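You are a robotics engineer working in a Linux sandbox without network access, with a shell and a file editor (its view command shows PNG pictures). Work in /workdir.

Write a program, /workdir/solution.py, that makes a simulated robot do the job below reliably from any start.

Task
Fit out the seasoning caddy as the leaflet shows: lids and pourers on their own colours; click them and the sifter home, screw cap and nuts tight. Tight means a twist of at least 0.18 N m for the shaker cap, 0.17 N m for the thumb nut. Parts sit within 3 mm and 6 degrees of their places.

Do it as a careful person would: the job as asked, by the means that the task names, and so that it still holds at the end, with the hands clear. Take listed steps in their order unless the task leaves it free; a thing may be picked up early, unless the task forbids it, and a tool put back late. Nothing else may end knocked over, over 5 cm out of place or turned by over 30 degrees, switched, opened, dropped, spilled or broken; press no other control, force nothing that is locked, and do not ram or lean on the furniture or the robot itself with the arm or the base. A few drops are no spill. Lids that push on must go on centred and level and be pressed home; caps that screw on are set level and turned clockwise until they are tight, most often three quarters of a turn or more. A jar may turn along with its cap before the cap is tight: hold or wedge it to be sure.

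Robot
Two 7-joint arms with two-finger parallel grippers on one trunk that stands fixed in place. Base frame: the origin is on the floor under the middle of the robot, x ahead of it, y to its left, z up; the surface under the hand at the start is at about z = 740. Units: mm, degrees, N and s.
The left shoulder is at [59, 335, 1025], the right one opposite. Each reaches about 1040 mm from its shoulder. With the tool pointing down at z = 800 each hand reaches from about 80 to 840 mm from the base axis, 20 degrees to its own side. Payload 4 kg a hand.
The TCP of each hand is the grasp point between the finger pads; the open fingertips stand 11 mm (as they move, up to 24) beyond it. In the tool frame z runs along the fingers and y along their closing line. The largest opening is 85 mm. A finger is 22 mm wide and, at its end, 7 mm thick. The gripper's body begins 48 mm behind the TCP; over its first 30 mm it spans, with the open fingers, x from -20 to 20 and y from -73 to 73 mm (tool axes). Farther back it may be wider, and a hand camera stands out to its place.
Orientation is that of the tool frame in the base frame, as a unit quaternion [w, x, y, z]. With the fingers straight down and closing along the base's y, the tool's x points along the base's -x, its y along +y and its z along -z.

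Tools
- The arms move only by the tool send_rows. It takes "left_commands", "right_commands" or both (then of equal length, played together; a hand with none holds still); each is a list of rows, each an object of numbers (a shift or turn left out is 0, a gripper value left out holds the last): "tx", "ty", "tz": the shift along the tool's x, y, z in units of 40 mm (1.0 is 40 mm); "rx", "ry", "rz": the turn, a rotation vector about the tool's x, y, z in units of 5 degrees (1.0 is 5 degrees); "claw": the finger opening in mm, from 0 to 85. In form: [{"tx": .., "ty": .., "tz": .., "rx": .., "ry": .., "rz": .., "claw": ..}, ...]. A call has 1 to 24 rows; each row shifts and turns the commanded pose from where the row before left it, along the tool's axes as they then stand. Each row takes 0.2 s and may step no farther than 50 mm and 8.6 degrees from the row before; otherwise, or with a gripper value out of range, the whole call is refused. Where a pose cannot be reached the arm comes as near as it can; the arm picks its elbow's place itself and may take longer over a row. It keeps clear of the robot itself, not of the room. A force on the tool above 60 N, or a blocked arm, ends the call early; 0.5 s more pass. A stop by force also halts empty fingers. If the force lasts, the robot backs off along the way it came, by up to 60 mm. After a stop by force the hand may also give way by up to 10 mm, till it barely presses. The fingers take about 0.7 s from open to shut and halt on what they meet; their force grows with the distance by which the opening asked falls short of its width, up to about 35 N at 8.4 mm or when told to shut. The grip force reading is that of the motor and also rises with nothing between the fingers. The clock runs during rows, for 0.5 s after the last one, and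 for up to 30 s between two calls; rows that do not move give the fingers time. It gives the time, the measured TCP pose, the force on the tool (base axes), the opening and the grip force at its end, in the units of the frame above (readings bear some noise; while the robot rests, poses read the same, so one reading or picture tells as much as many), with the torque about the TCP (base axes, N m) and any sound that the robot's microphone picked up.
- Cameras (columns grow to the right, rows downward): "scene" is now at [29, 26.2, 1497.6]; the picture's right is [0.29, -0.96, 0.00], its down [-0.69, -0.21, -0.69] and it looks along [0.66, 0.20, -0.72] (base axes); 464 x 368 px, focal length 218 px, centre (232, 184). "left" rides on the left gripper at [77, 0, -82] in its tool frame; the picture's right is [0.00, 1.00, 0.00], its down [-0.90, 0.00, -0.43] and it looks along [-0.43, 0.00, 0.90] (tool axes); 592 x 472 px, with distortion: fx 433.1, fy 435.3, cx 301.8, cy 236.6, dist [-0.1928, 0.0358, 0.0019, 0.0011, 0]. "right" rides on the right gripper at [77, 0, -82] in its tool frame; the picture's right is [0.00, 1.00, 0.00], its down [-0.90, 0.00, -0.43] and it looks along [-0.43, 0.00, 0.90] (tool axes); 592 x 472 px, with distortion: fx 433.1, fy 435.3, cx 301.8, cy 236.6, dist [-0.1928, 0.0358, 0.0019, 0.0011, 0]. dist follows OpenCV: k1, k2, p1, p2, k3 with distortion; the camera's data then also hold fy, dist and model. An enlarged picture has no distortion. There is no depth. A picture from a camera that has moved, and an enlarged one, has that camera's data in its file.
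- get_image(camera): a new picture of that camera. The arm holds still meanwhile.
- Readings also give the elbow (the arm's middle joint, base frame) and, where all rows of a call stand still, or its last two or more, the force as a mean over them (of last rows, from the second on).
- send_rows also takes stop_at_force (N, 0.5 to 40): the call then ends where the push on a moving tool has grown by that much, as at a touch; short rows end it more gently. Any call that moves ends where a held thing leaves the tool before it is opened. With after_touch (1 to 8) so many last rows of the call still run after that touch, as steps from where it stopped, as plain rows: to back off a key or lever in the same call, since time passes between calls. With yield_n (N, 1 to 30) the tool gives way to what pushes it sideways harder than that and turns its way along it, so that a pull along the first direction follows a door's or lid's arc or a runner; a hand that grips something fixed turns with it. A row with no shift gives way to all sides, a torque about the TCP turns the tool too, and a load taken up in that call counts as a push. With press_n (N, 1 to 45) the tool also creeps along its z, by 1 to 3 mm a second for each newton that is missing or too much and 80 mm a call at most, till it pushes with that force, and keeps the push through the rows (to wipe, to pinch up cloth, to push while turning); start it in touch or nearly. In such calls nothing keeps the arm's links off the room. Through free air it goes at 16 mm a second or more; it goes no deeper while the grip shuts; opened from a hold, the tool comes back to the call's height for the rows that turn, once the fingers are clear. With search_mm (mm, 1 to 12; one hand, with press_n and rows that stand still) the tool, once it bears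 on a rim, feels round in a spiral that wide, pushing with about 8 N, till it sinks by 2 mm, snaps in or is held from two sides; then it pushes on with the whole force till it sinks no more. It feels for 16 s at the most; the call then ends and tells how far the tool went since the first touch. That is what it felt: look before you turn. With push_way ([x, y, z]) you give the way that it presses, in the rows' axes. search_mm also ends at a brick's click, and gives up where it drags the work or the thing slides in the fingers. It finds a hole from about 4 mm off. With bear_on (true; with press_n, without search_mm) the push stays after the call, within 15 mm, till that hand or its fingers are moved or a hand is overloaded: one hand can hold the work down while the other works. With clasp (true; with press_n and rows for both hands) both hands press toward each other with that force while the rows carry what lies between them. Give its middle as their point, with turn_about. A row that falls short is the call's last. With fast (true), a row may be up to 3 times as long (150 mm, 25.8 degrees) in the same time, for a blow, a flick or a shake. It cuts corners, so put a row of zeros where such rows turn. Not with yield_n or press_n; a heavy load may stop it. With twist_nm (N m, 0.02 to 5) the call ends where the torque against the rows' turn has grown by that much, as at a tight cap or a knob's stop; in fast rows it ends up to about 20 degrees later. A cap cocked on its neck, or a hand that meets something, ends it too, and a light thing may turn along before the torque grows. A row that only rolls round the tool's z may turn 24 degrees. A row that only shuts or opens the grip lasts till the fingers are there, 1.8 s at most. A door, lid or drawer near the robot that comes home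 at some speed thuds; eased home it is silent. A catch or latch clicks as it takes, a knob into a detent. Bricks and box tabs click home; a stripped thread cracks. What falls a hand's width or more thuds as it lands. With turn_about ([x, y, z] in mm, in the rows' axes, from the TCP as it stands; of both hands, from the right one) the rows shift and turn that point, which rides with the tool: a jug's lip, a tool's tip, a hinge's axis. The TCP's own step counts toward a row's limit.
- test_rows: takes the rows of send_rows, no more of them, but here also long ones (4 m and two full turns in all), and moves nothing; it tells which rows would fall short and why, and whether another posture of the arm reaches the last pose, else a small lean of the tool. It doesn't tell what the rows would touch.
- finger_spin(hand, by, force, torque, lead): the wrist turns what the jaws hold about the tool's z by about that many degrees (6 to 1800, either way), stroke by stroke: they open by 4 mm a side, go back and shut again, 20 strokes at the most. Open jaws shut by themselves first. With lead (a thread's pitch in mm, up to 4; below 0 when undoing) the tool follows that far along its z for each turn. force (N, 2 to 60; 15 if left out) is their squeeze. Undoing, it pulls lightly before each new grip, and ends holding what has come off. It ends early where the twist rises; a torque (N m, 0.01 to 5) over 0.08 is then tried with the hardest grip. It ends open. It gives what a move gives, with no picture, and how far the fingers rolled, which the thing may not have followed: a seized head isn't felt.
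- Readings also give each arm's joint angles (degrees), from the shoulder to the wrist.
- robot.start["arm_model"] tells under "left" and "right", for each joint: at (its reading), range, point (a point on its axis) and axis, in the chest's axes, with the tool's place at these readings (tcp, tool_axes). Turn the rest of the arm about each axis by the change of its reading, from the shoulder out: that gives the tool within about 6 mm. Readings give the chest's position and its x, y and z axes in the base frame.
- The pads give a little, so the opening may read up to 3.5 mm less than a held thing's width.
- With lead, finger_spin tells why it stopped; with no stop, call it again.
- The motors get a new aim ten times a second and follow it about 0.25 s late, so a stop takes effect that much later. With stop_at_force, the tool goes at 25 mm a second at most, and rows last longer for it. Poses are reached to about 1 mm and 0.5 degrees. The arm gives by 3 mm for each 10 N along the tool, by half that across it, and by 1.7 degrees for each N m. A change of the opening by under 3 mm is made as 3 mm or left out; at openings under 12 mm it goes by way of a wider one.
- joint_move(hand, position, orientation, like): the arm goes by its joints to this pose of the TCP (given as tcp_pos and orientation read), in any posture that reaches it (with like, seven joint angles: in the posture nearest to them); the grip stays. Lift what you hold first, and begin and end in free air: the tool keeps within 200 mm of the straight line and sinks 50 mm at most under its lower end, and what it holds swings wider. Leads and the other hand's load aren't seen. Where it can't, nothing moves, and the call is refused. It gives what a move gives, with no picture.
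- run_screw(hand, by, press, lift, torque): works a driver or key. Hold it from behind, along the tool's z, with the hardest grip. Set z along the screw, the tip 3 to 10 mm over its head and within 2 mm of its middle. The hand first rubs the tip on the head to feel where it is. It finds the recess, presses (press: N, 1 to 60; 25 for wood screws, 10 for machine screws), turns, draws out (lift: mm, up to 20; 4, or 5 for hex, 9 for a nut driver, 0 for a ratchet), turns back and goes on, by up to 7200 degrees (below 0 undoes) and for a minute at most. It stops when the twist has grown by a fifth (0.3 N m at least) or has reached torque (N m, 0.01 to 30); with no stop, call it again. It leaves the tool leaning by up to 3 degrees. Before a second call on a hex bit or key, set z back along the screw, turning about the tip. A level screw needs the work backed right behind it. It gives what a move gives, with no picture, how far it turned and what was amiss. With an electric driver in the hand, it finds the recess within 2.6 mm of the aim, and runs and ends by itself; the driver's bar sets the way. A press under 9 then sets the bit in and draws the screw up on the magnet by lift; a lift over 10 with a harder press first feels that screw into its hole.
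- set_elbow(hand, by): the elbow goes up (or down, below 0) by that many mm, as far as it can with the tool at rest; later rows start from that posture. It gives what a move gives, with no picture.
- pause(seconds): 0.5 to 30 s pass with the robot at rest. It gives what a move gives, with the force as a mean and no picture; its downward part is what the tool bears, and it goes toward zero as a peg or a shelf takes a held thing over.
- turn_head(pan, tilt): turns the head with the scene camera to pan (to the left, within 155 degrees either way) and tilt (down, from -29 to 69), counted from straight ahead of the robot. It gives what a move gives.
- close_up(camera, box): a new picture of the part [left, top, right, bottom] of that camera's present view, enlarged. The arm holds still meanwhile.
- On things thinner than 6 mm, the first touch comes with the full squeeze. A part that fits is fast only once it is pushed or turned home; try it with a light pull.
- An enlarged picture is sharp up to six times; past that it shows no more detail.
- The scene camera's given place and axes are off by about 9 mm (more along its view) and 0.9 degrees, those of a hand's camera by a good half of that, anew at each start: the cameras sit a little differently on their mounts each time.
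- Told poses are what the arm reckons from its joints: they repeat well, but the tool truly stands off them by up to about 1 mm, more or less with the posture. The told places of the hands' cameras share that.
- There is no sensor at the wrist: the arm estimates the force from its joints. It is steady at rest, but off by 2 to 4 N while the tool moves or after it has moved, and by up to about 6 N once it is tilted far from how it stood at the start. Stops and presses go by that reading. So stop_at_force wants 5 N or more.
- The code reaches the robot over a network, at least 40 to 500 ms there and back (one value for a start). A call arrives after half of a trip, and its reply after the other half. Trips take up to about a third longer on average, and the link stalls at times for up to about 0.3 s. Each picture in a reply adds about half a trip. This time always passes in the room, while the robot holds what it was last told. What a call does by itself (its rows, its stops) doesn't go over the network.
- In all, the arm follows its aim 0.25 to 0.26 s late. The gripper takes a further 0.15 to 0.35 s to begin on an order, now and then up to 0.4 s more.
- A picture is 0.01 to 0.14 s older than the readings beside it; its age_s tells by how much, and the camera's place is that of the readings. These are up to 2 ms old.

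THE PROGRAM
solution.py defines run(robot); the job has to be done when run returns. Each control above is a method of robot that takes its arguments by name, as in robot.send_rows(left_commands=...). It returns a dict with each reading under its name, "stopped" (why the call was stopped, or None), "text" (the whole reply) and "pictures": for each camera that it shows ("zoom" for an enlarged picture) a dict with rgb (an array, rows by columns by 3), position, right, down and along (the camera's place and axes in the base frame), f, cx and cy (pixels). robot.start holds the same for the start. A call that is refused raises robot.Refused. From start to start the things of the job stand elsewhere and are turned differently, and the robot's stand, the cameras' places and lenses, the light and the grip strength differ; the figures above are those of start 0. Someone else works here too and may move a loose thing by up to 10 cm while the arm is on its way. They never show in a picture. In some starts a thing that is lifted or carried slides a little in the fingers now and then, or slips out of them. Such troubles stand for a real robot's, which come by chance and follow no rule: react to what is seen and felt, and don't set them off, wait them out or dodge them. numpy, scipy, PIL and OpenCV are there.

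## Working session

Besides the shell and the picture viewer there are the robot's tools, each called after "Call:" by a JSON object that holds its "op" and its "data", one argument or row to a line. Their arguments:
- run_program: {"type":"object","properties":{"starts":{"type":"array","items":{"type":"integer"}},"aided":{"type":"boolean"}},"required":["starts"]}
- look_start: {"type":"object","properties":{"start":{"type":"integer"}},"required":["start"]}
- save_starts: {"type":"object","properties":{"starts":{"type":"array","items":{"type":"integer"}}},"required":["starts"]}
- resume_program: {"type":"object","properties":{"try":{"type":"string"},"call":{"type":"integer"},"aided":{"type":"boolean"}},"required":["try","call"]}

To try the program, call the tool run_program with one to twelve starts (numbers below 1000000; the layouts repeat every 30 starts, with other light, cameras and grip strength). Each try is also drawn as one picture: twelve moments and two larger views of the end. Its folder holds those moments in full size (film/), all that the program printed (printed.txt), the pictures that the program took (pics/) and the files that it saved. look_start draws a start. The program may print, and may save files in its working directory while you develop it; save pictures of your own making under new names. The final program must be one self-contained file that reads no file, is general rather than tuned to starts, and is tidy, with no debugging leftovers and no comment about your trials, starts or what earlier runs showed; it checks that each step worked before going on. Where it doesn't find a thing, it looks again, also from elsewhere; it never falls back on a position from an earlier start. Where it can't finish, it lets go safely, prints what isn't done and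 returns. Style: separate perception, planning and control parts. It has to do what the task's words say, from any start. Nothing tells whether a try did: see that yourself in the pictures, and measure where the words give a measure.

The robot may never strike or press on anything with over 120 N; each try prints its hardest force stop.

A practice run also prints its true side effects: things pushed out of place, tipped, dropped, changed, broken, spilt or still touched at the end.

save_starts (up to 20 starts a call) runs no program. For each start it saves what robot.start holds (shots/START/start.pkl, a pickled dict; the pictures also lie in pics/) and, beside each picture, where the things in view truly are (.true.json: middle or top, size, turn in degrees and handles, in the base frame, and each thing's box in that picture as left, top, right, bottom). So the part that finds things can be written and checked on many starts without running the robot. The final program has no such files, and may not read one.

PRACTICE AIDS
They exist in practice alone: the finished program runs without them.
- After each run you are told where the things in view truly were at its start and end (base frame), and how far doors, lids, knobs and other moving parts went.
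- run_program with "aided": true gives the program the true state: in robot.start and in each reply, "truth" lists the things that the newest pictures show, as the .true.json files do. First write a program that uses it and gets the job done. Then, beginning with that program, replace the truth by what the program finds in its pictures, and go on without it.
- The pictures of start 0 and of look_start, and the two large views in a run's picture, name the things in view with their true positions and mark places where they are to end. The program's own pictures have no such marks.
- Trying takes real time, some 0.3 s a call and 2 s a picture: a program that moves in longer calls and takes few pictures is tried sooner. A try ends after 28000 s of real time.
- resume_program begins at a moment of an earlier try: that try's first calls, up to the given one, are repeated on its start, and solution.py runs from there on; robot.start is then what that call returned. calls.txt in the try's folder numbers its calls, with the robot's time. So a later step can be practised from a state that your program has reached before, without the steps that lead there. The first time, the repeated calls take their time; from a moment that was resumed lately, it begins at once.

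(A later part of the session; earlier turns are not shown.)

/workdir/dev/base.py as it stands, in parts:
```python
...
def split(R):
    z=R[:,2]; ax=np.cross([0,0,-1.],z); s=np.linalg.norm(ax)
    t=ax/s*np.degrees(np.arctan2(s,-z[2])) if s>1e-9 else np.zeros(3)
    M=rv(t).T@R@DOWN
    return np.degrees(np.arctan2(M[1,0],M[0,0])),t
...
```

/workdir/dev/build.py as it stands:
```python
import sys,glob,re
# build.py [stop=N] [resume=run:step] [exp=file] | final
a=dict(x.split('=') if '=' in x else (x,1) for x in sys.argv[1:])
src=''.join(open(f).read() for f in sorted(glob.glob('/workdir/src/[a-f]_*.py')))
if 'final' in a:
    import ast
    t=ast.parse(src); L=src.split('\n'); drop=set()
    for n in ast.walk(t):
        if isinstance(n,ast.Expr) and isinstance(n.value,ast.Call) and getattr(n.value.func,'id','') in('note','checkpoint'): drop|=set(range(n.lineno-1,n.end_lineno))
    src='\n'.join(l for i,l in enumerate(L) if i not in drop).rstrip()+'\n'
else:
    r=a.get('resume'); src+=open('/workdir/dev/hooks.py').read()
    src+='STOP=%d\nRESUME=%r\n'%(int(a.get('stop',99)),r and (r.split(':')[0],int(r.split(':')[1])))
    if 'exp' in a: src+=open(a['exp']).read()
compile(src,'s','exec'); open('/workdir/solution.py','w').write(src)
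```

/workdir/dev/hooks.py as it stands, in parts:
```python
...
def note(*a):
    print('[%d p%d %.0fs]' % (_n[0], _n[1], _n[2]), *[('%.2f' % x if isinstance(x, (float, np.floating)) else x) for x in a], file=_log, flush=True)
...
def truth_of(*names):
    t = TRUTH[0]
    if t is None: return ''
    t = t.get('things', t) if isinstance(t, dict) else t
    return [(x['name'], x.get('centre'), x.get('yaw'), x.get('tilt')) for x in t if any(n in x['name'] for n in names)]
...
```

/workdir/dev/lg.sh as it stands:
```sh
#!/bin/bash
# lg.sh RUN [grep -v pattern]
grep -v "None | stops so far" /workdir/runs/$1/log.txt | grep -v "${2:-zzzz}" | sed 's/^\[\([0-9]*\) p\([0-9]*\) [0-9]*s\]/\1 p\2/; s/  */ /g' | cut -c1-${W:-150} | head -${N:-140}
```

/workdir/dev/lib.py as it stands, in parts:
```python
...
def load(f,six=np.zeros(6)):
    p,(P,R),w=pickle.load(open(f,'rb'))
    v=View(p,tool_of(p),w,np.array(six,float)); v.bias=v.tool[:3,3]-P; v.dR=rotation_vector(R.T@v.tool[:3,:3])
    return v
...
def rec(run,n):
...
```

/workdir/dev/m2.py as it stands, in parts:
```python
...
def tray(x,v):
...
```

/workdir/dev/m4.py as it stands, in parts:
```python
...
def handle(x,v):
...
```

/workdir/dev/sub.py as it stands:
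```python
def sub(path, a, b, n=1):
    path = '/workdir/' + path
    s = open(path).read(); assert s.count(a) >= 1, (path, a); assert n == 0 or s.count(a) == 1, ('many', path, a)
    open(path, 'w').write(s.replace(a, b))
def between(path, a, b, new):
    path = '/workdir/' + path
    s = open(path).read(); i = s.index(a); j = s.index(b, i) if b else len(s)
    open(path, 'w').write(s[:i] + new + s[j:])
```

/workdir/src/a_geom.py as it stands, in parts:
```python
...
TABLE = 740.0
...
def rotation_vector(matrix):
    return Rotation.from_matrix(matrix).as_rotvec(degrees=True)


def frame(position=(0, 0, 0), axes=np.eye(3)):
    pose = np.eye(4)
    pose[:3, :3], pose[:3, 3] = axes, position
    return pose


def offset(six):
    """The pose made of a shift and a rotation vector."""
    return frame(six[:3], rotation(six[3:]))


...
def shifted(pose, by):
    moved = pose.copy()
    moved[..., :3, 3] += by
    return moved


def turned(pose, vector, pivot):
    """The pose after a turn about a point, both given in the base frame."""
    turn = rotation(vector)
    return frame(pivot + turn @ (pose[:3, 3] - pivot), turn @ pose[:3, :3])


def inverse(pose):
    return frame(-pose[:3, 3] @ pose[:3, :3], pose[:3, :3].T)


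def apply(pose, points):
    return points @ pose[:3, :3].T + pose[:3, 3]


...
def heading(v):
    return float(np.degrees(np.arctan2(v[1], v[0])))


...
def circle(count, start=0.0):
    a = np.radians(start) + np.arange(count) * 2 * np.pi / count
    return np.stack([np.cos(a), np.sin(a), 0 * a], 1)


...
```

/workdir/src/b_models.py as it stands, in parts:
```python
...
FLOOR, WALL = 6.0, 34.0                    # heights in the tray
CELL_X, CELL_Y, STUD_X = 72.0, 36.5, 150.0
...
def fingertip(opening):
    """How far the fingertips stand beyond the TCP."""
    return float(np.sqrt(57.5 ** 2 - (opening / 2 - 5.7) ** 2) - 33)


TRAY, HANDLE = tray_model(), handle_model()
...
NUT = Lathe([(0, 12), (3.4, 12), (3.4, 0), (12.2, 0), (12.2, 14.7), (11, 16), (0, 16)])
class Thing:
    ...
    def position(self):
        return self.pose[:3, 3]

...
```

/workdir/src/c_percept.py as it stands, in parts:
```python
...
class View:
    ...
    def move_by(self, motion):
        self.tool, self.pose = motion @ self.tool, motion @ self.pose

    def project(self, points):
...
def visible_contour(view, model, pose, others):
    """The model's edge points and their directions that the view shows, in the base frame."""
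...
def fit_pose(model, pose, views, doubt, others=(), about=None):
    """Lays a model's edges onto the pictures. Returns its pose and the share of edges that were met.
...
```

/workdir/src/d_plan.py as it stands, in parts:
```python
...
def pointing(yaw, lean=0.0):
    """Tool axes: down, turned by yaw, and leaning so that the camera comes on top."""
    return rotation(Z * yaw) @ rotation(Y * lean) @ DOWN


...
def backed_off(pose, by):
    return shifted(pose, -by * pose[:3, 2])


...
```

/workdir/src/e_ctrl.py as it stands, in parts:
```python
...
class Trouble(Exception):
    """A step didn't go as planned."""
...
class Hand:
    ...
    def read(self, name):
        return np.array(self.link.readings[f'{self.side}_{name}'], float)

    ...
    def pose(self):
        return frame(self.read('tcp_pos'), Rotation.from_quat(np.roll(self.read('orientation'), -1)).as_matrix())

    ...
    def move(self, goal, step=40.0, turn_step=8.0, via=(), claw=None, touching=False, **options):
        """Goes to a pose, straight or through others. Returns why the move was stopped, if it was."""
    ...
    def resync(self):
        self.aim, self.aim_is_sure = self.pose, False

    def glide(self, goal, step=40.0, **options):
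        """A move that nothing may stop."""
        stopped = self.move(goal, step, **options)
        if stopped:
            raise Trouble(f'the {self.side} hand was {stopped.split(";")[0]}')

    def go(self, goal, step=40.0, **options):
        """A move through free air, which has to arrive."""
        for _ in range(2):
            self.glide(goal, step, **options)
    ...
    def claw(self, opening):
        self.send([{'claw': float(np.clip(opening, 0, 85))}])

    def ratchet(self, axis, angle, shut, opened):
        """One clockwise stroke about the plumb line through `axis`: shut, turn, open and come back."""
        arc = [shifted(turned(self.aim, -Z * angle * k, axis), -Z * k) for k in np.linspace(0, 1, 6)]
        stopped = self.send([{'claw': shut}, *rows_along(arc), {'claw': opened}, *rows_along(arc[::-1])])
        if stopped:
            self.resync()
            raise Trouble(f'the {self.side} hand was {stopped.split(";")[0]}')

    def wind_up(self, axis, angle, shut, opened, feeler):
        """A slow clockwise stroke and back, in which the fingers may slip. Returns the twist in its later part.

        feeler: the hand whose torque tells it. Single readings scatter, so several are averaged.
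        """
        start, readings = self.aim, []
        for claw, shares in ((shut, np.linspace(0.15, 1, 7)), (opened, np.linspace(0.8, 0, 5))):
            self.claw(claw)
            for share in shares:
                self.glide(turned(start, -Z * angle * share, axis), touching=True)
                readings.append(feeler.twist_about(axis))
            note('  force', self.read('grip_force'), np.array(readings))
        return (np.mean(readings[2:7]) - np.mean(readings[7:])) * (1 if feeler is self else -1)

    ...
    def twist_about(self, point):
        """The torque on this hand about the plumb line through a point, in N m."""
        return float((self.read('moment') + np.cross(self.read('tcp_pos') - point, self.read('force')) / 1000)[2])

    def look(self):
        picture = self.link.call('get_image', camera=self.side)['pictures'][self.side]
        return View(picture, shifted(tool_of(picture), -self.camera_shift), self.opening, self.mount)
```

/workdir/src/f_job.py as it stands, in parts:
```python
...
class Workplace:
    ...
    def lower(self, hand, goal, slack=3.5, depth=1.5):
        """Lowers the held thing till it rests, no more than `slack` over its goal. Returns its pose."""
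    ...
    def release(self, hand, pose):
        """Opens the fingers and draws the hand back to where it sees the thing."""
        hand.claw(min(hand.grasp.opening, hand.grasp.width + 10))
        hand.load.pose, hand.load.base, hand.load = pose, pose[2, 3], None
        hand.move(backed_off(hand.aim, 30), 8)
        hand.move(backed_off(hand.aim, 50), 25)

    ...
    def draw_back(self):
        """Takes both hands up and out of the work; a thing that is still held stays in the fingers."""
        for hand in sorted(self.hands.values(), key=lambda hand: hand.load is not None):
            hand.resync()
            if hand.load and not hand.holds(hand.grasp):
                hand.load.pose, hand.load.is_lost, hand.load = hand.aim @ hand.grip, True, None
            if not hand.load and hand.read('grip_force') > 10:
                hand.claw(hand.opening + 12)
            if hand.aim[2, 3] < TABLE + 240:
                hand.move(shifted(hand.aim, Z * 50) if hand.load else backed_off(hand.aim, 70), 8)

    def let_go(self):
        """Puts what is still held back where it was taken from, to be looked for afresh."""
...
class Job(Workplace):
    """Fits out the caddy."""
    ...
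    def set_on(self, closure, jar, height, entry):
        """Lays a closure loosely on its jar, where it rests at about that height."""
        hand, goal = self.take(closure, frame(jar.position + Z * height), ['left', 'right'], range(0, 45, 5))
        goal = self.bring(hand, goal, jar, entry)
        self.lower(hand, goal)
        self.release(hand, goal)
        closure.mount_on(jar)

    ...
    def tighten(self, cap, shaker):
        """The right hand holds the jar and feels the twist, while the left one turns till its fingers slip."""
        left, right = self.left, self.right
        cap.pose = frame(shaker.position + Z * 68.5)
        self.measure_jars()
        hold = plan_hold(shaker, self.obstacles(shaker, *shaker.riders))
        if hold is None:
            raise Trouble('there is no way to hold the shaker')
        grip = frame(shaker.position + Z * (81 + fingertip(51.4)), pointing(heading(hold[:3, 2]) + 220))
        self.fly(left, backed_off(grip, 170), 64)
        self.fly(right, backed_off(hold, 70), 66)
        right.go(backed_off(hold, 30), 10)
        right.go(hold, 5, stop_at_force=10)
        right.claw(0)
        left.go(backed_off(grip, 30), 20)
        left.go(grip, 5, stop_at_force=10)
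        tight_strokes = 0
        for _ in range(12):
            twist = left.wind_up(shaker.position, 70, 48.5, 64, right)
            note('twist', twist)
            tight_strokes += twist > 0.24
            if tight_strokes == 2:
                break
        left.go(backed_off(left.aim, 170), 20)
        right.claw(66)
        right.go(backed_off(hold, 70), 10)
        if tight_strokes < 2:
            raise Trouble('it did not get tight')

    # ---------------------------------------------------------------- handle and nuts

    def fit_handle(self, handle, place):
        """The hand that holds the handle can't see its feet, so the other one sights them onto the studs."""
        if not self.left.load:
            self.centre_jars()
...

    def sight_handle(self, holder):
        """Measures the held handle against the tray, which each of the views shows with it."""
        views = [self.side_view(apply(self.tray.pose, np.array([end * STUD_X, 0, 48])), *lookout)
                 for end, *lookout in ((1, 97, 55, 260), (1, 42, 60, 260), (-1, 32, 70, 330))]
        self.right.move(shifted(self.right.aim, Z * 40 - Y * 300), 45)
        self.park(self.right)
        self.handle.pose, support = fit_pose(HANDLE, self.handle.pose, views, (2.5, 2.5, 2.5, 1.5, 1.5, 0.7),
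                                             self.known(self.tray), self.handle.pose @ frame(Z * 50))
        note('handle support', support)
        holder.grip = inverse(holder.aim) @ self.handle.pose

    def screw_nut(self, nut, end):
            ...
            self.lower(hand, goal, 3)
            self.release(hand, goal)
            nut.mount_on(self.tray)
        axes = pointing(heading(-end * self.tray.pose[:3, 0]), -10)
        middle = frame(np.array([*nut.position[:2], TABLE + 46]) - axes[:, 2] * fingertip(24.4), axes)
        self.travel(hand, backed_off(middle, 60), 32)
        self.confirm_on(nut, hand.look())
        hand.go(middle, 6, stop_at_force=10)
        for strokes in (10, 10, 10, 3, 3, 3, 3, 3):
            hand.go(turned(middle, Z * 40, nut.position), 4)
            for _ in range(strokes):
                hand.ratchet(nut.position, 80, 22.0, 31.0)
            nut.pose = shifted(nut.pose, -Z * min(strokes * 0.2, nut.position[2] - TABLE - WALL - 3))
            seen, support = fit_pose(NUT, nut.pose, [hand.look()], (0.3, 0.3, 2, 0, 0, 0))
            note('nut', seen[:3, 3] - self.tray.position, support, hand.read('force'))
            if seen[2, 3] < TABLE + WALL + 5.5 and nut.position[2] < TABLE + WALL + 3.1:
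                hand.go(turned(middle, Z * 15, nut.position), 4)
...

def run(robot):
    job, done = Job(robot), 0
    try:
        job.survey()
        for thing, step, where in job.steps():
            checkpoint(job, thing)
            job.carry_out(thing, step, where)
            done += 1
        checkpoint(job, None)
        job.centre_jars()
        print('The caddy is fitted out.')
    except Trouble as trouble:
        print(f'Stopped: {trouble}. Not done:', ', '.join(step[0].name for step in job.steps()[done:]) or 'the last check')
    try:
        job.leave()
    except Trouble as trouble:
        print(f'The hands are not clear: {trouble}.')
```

```bash
cd /workdir && grep -n "def tighten" -A34 old/src_c/f_job.py | cut -c1-160; grep -n "def screw_nut" -A40 old/src_c/f_job.py | cut -c1-160;  grep -n "def ratchet" -A32 old/src_c/e_ctrl.py | cut -c1-160; for r in 023_start0 023_start2 023_start5; do grep -h "twist\|stroke" runs/$r/log.txt | cut -c1-130 | head -12; done
```

```text
359:    def tighten(self, cap, shaker):
360-        """The right hand holds the jar and feels the twist while the left one turns the cap."""
361-        left, right = self.left, self.right
362-        self.refresh(cap, self.look_down(left, cap.position, 260), 2.0)
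363-        shaker.pose = frame((*cap.position[:2], shaker.position[2]))
364-        hold = plan_hold(shaker, obstacle_points(self.known(shaker, cap)))
365-        if hold is None:
366-            raise Trouble('there is no way to hold the shaker')
367-        grip = frame(shaker.position + Z * (81 + fingertip(51.4)), pointing(heading(hold[:3, 2]) + 220))
368-        note('hold', yaw_and_tilt('right', hold))
369-        self.fly(left, backed_off(grip, 170), 64)
370-        self.fly(right, backed_off(hold, 70), 66)
371-        right.go(backed_off(hold, 30), 10)
372-        right.go(hold, 5, stop_at_force=10)
373-        right.claw(0)
374-        left.go(backed_off(grip, 30), 20)
375-        twist = 0.0
376-        for stroke in range(8):
377-            left.go(grip, 5, stop_at_force=10)
378-            free = right.twist_about(shaker.position)
379-            left.claw(0)
380-            for angle in range(5, 81, 5):
381-                left.move(shifted(turned(grip, -Z * angle, grip[:3, 3]), -Z * angle / 120), touching=True)
382-                twist = free - right.twist_about(shaker.position)
383-                note('twist', angle, twist)
384-                if twist > 0.38:
385-                    break
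386-            left.claw(64)
387-            note('released', free - right.twist_about(shaker.position))
388-            if twist > 0.38:
389-                break
390-        left.go(backed_off(left.aim, 170), 20)
391-        right.claw(66)
392-        right.go(backed_off(hold, 70), 10)
393-        cap.pose = frame(shaker.position + Z * 68.5)
436:    def screw_nut(self, nut, end):
437-        hand = self.left
438-        if not nut.is_fitted:
439-            self.check_tray()
440-            hand, goal = self.take(nut, self.tray.pose @ frame((end * STUD_X, 0, 43)), ['left'], (0, 5, 10, 15))
441-            rest = self.lower(hand, self.bring(hand, goal, self.tray, 10))
442-            self.release(hand, rest)
443-            self.tray.mount(nut, rest)
444-        axes = pointing(heading(-end * self.tray.pose[:3, 0]), -10)
445-        middle = frame(np.array([*nut.position[:2], TABLE + 46]) - axes[:, 2] * fingertip(24.4), axes)
446-        self.travel(hand, backed_off(middle, 80), 32)
447-        hand.go(middle, 6, stop_at_force=10)
448-        for _ in range(3):
449-            self.run_nut_down(nut, turned(middle, Z * 40, nut.position))
450-            if self.nut_twist(nut, turned(middle, Z * 15, nut.position)) > 0.25:
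451-                hand.go(backed_off(hand.aim, 80), 10)
452-                return
453-        raise Trouble('a thumb nut did not get tight')
454-
455-    def run_nut_down(self, nut, start):
456-        """Turns a nut with a light squeeze, which slips before the tray would turn, till it sinks no more."""
457-        hand, heights = self.left, []
458-        for _ in range(14):
459-            hand.go(start, 4)
460-            for _ in range(3):
461-                hand.ratchet(nut.position, 80, 22.0, 31.0)
462-            nut.pose, support = fit_pose(NUT, nut.pose, [hand.look()], (0.3, 0.3, 1.5, 0, 0, 0))
463-            heights.append(nut.position[2] - TABLE - WALL)
464-            note('nut', nut.position - self.tray.position, support, hand.read('force'))
465-            if len(heights) > 1 and heights[-2] - heights[-1] < 0.3 and heights[-1] < 5:
466-                return
467-
468-    def nut_twist(self, nut, start):
469-        """Winds a nut up more and more. The twist is what the hand's torque drops by as the fingers open."""
470-        hand, twist = self.left, 0.0
471-        for angle in range(6, 31, 3):
472-            hand.go(start, 4)
473-            hand.claw(0)
474-            hand.move(turned(start, -Z * angle, nut.position), touching=True)
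475-            wound = hand.twist_about(nut.position)
476-            hand.claw(31)
99:    def ratchet(self, axis, angle, shut, opened):
100-        """One clockwise stroke about the plumb line through `axis`: shut, turn, open and come back."""
101-        arc = [shifted(turned(self.aim, -Z * angle * k, axis), -Z * k) for k in np.linspace(0, 1, 6)]
102-        stopped = self.send([{'claw': shut}, *rows_along(arc), {'claw': opened}, *rows_along(arc[::-1])])
103-        if stopped:
104-            self.resync()
105-            raise Trouble(f'the {self.side} hand was stopped: {stopped}')
106-
107-    def pressing(self, touch, depth):
108-        """The pose to aim at for a push straight down: under load the arm gives way outward, too."""
109-        inward = unit((SHOULDER[self.side] - touch[:3, 3]) * (1, 1, 0))
110-        return shifted(touch, depth * (0.24 * inward - Z))
111-
112-    def twist_about(self, point):
113-        """The torque on this hand about the plumb line through a point, in N m."""
114-        return float((self.read('moment') + np.cross(self.read('tcp_pos') - point, self.read('force')) / 1000)[2])
115-
116-    def look(self):
117-        picture = self.link.call('get_image', camera=self.side)['pictures'][self.side]
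118-        return View(picture, shifted(tool_of(picture), -self.camera_shift), self.opening, self.mount)
119-
120-
[341 p76 558s] twist 5 0.08
[342 p76 558s] twist 10 0.04
[343 p76 559s] twist 15 0.19
[344 p76 560s] twist 20 0.22
[345 p76 561s] twist 25 0.43
[608 p132 1032s] nut twist 6 0.43
[694 p148 1225s] nut twist 6 -0.03
[698 p148 1229s] nut twist 9 -0.07
[702 p148 1234s] nut twist 12 0.02
[706 p148 1239s] nut twist 15 0.24
[710 p148 1244s] nut twist 18 0.27
[320 p70 584s] twist 5 -0.17
[321 p70 584s] twist 10 -0.11
[322 p70 586s] twist 15 0.12
[323 p70 587s] twist 20 -0.03
[324 p70 588s] twist 25 0.32
[325 p70 589s] twist 30 0.09
[326 p70 590s] twist 35 0.31
[327 p70 591s] twist 40 0.69
[592 p126 1094s] nut twist 6 0.10
[596 p126 1099s] nut twist 9 0.19
[600 p126 1105s] nut twist 12 0.56
[685 p142 1313s] nut twist 6 0.42
[354 p79 519s] twist 5 0.21
[355 p79 520s] twist 10 0.30
[356 p79 521s] twist 15 0.34
[357 p79 522s] twist 20 0.37
[358 p79 522s] twist 25 0.36
[359 p79 523s] twist 30 0.66
[660 p145 1004s] nut twist 6 0.08
[664 p145 1008s] nut twist 9 -0.04
[668 p145 1012s] nut twist 12 0.19
[672 p145 1017s] nut twist 15 0.18
[676 p145 1021s] nut twist 18 0.37
[769 p164 1208s] nut twist 6 0.26
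```

```bash
cd /workdir && cat > dev/t13.py <<'EOF'
exec(open('/workdir/dev/lib.py').read())
run=sys.argv[1]; ims=[]
for first in map(int,sys.argv[2:]):
    L=rec(run,first-1); views=[rec(run,first+k) for k in range(3)]; ts=views[2].things; tray,handle=ts[:2]; others=[t for t in ts[2:]]
    for v in views:
        seen,s=fit_pose(TRAY,tray.pose,[v],(2.5,2.5,2,.3,.3,.4),[handle]+others); v.move_by(tray.pose@inverse(seen))
    p,s=fit_pose(HANDLE,handle.pose,views,(2.5,2.5,2.5,1.5,1.5,.7),others,handle.pose@frame(Z*50))
    holes=np.array([X,-X])*STUD_X
    print(first,'prior',apply(inverse(tray.pose)@handle.pose,holes).ravel(),'fit',apply(inverse(tray.pose)@p,holes).ravel(),round(s,2))
    for v,e in zip(views,(1,1,-1)):
        u=v.project(apply(tray.pose,np.array([e*150,0,55.]))); k=5; M=np.array([[k,0,230-u[0]*k],[0,k,200-u[1]*k]])
        im=cv2.warpAffine(v.rgb[...,::-1].copy(),M,(460,400),flags=cv2.INTER_CUBIC)
        for m,q,c,o in ((TRAY,tray.pose,(255,255,0),[handle]),(HANDLE,p,(255,0,255),[])):
            for w in v.project(visible_contour(v,m,q,others+o)[0]): cv2.circle(im,tuple(np.round((M@[*w,1])*16).astype(int)),20,c,-1,cv2.LINE_AA,4)
        ims.append(im)
cv2.imwrite('tmp/a.png',np.vstack([np.hstack(ims[i:i+3]) for i in range(0,len(ims),3)]))
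EOF
python3 dev/t13.py 031_start2 98 112 126
```

```text
98 prior [-150.19   -0.79   58.    149.8     0.12   58.1 ] fit [-149.06   -1.39   59.27  150.92    1.06   58.81] 0.64
112 prior [-150.19    0.42   57.83  149.81   -0.02   57.53] fit [-149.17   -0.23   59.47  150.82    1.17   58.38] 0.64
126 prior [-149.61    1.33   57.91  150.39    1.23   58.18] fit [-148.85    0.26   59.9   151.15    1.94   59.66] 0.6
```

View /workdir/tmp/a.png

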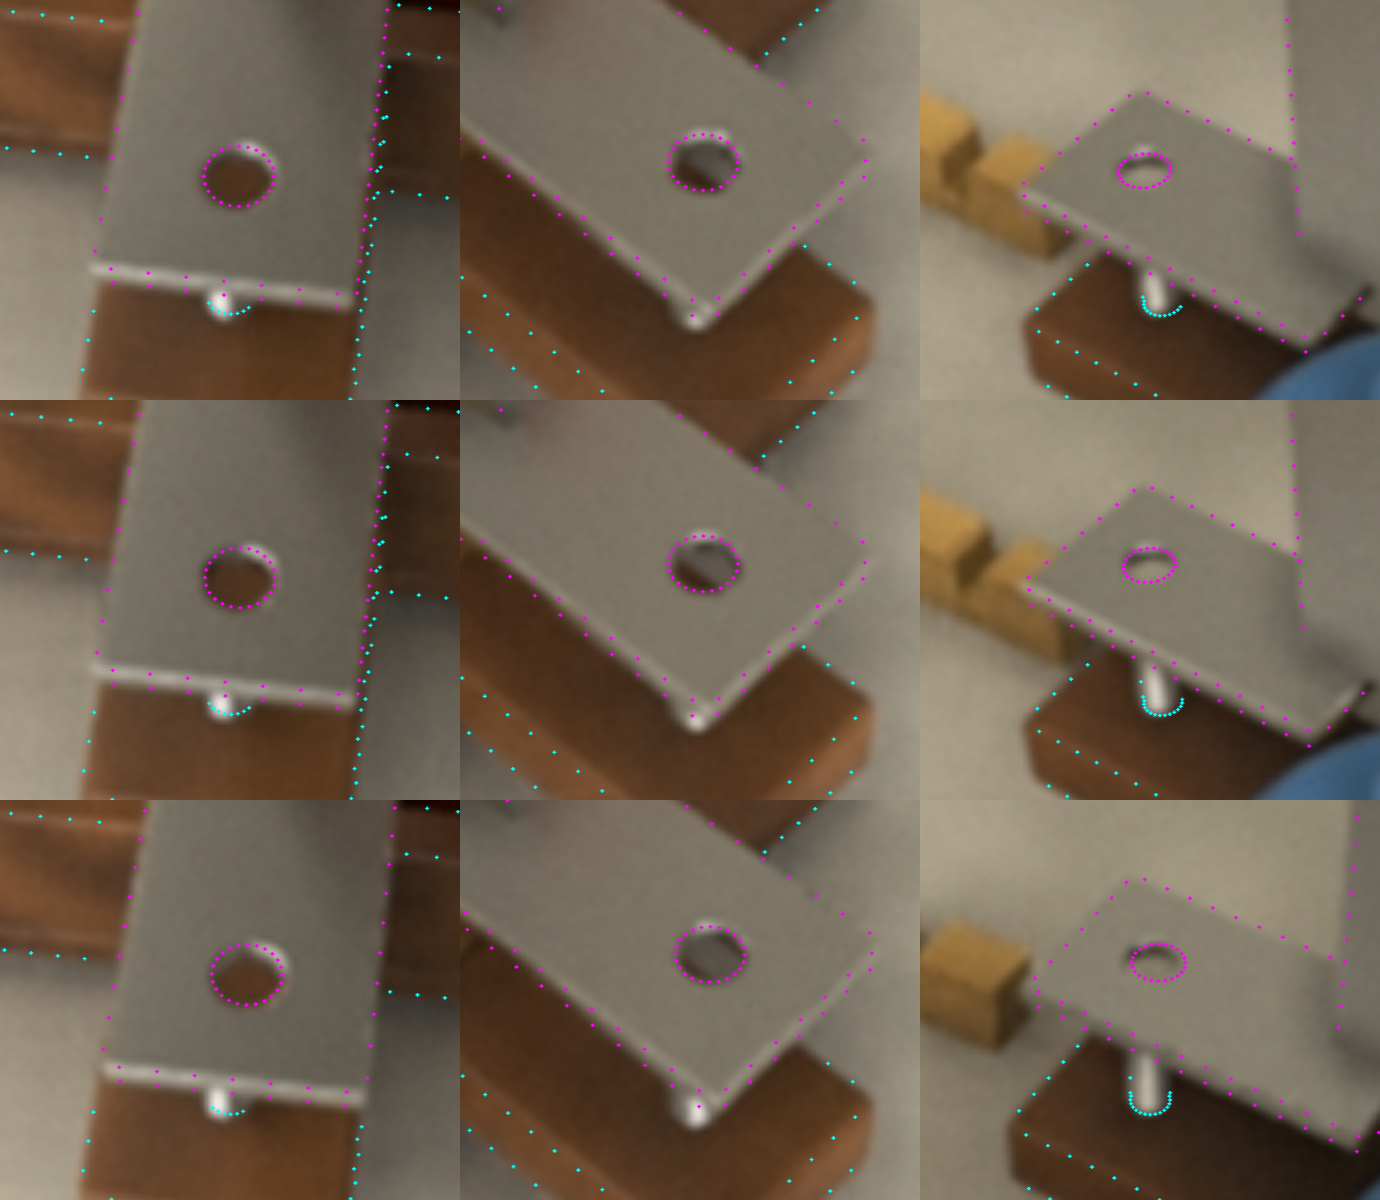

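```bash
cd /workdir && python3 - <<'EOF'
exec(open('dev/sub.py').read())
sub('src/e_ctrl.py','''        """A move that nothing may stop."""
        stopped = self.move(goal, step, **options)
        if stopped:
            raise Trouble(f'the {self.side} hand was {stopped.split(";")[0]}')
''','''        """A move that nothing may stop."""
        self.complain(self.move(goal, step, **options))

    def complain(self, stopped):
        """Fingers that slip round a cap or nut stop a move as if they had lost a load; that does no harm."""
        if stopped and (self.load or 'left the tool' not in stopped):
            raise Trouble(f'the {self.side} hand was {stopped.split(";")[0]}')
''')
sub('src/e_ctrl.py','''        if stopped:
            self.resync()
            raise Trouble(f'the {self.side} hand was {stopped.split(";")[0]}')
''','''        if stopped:
            self.resync()
            self.complain(stopped)
            self.claw(opened)
            self.go(arc[0], 4)
''')
sub('src/f_job.py','''            if not hand.load and hand.read('grip_force') > 10:
                hand.claw(hand.opening + 12)
            if hand.aim[2, 3] < TABLE + 240:
                hand.move''','''            if hand.aim[2, 3] < TABLE + 240:
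                if not hand.load:
                    hand.claw(hand.opening + 10)
                hand.move''')
sub('src/f_job.py','''        self.right.move(shifted(self.right.aim, Z * 40 - Y * 300), 45)
''','')
sub('src/f_job.py','''        self.lower(hand, goal)
        self.release(hand, goal)
        handle.mount_on''','''        self.feel_onto_studs(hand, shifted(goal, Z * 10.5))
        self.lower(hand, goal)
        self.release(hand, goal)
        handle.mount_on''')
sub('src/f_job.py','''    def sight_handle(''','''    def feel_onto_studs(self, hand, pose):
        """Rubs the handle's feet lightly over the studs in a spiral, so that each hole drops over its own."""
        tool = pose @ inverse(hand.grip)
        spiral = [shifted(tool, 2.6 * np.sqrt(share) * circle(1, 1260 * share)[0]) for share in np.linspace(0, 1, 43)]
        hand.glide(tool, 1.2, via=spiral, touching=True)
        note('spiral', (hand.pose @ hand.grip - pose)[:3, 3], hand.read('force'))

    def sight_handle(''')
EOF
cat > dev/x9.py <<'EOF'
def EXPERIMENT(job, robot):
    h = job.left; h.resync(); d = pickle.load(open('/workdir/runs/031_start2/v/136.pkl','rb'))
    for t,p in zip(job.things, d['poses']): t.pose = p
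    nut = job.nuts[0]; axes = pointing(heading(job.tray.pose[:3, 0]), -10)
    middle = frame(np.array([*nut.position[:2], TABLE + 46]) - axes[:, 2] * fingertip(24.4), axes)
    def T():
        robot.get_image(camera='scene'); note(truth_of('caddy', 'nut'))
    T()
    for shut, angles in ((0,(3,6,9,12,15,18,21,24)),)*4:
        start = turned(middle, Z*12, nut.position); h.go(start, 4); h.claw(shut); r=[]; dv=[]
        for a in angles:
            h.glide(turned(start, -Z*a, nut.position), touching=True); r.append(h.twist_about(nut.position)); dv.append(rotation_vector(h.pose[:3,:3]@h.aim[:3,:3].T)[2])
        note(h.read('grip_force'), np.array(r), np.array(dv))
        h.claw(31); r=[h.twist_about(nut.position)]; dv=[rotation_vector(h.pose[:3,:3]@h.aim[:3,:3].T)[2]]
        for a in (18,12,6,0):
            h.glide(turned(start, -Z*a, nut.position), touching=True); r.append(h.twist_about(nut.position)); dv.append(rotation_vector(h.pose[:3,:3]@h.aim[:3,:3].T)[2])
        note('   free', np.array(r), np.array(dv)); T()
EOF
python3 dev/build.py resume=031_start2:17 exp=dev/x9.py
```

```text
(no output)
```

Call:
{"op": "resume_program", "data": {
  "try": "031_start2",
  "call": 832,
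  "aided": true
}}

```text
start 2: the program ran to its end; ended at 1595 s after 2 calls; force stops 6, the hardest at 62 N; side effects: none; picture: runs/032_start2/film.png
truly, at the start (base frame, mm): caddy tray middle [613.0, 217.0, 764.0], turned -87.0 degrees; long divider middle [578.0, 445.0, 767.0], turned 8.0 degrees; short divider middle [573.0, 487.0, 767.0], turned 8.0 degrees; short divider middle [567.0, 529.0, 767.0], turned 8.0 degrees; salt pot middle [667.0, -221.0, 772.0], turned -90.0 degrees; sugar pot middle [710.0, -2.0, 772.0], turned -108.0 degrees; pepper pot middle [674.0, -100.0, 772.0], turned -111.0 degrees; soy cruet middle [772.0, -123.0, 785.0], turned -87.0 degrees; vinegar cruet middle [813.0, -43.0, 785.0], turned -111.0 degrees; chilli shaker middle [770.0, -236.0, 780.0], turned -109.0 degrees; carrying handle middle [781.0, 190.0, 801.0], turned -92.0 degrees; pot lid middle [582.0, -114.0, 753.0], turned -96.0 degrees; pot lid middle [571.0, -227.0, 753.0], turned -91.0 degrees; pot lid middle [623.0, -5.0, 753.0], turned -100.0 degrees; pourer middle [532.0, -11.0, 755.0], turned -65.0 degrees; pourer middle [472.0, -62.0, 755.0], turned -52.0 degrees
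truly, at the end (base frame, mm): caddy tray middle [632.0, 205.0, 764.0], turned -93.0 degrees; long divider middle [632.0, 206.0, 767.0], turned -93.0 degrees; salt pot middle [667.0, -221.0, 772.0], turned -90.0 degrees; vinegar cruet middle [661.0, 211.0, 798.0], turned -105.0 degrees; chilli shaker middle [666.0, 134.0, 786.0], turned -84.0 degrees; carrying handle middle [781.0, 190.0, 801.0], turned -92.0 degrees; pot lid middle [571.0, -227.0, 753.0], turned -91.0 degrees
<run_path>.Trouble: the left hand was stopped in row 16 (left hand): the force on the tool passed its limit at 62 N (the readings are from after the stop)
```

```bash
cd /workdir; W=250 bash dev/lg.sh $(ls runs | tail -1)
```

```text
771 p128 [('caddy tray', [632.0, 205.0, 764.0], -93.0, 0)]
772 p128 <send_rows> stopped in row 16 (left hand): the force on the tool passed its limit at 62 N (the readings are from after the stop); the commanded pose is now the measured one | stopped in row 16 (left hand): the force on the tool passed its li
772 p128 Traceback (most recent call last):
 File "solution.py", line 2252, in run
 if EXPERIMENT: EXPERIMENT(job, robot)
 ~~~~~~~~~~^^^^^^^^^^^^
 File "solution.py", line 2276, in EXPERIMENT
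 start = turned(middle, Z*12, nut.position); h.go(start, 4); h.claw(shut); r=[]; dv=[]
 ~~~~^^^^^^^^^^
 File "solution.py", line 1470, in go
 self.glide(goal, step, **options)
 ~~~~~~~~~~^^^^^^^^^^^^^^^^^^^^^^^
 File "solution.py", line 1460, in glide
 self.complain(self.move(goal, step, **options))
 ~~~~~~~~~~~~~^^^^^^^^^^^^^^^^^^^^^^^^^^^^^^^^^^
 File "solution.py", line 1465, in complain
 raise Trouble(f'the {self.side} hand was {stopped.split(";")[0]}')
<run_path>.Trouble: the left hand was stopped in row 16 (left hand): the force on the tool passed its limit at 62 N (the readings are from after the stop)

772 p128 END real 1656
```

```bash
cd /workdir && python3 - <<'EOF'
exec(open('dev/sub.py').read())
between('src/f_job.py','''        for strokes in (10, 10, 10, 3, 3, 3, 3, 3):''','''def run(robot)''','''        tight_strokes = 0
        for strokes in (10, 10, 10, 3, 1, 1, 3, 3, 3, 3):
            hand.go(turned(middle, Z * 40, nut.position), 4)
            for _ in range(strokes):
                hand.ratchet(nut.position, 80, 22.0, 31.0)
            nut.pose = shifted(nut.pose, -Z * min(strokes * 0.2, nut.position[2] - TABLE - WALL - 3))
            seen, support = fit_pose(NUT, nut.pose, [hand.look()], (0.3, 0.3, 2, 0, 0, 0))
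            note('nut', seen[:3, 3] - self.tray.position, support, hand.read('force'), truth_of('caddy'))
            if seen[2, 3] < TABLE + WALL + 5.5 and nut.position[2] < TABLE + WALL + 3.1:
                hand.go(turned(middle, Z * 10, nut.position), 4)
                tight_strokes += hand.wind_up(nut.position, 21, 0, 31, hand) > 0.2
            if tight_strokes == 2:
                hand.go(backed_off(hand.aim, 80), 10)
                return
        raise Trouble('it did not get tight')


''')
sub('src/e_ctrl.py','''            note('  force', self.read('grip_force'), np.array(readings))
''','''            note('  force', self.read('grip_force'), np.array(readings[-len(shares):]))
''')
EOF
cat > dev/x10.py <<'EOF'
_sight = Job.sight_handle; _k = [0]
def _off(self, holder):
    _sight(self, holder)
    if not _k[0]:
        _k[0] = 1; r = np.random.default_rng(int(abs(self.tray.position[0]) * 100)); a = r.uniform(0, 360)
        six = np.array([*(circle(1, a)[0] * 1.2), 0, 0, r.choice([-0.3, 0.3])]); note('INJECT', six)
        holder.grip = holder.grip @ offset(six)
Job.sight_handle = _off
EOF
python3 dev/build.py exp=dev/x10.py
```

```text
(no output)
```

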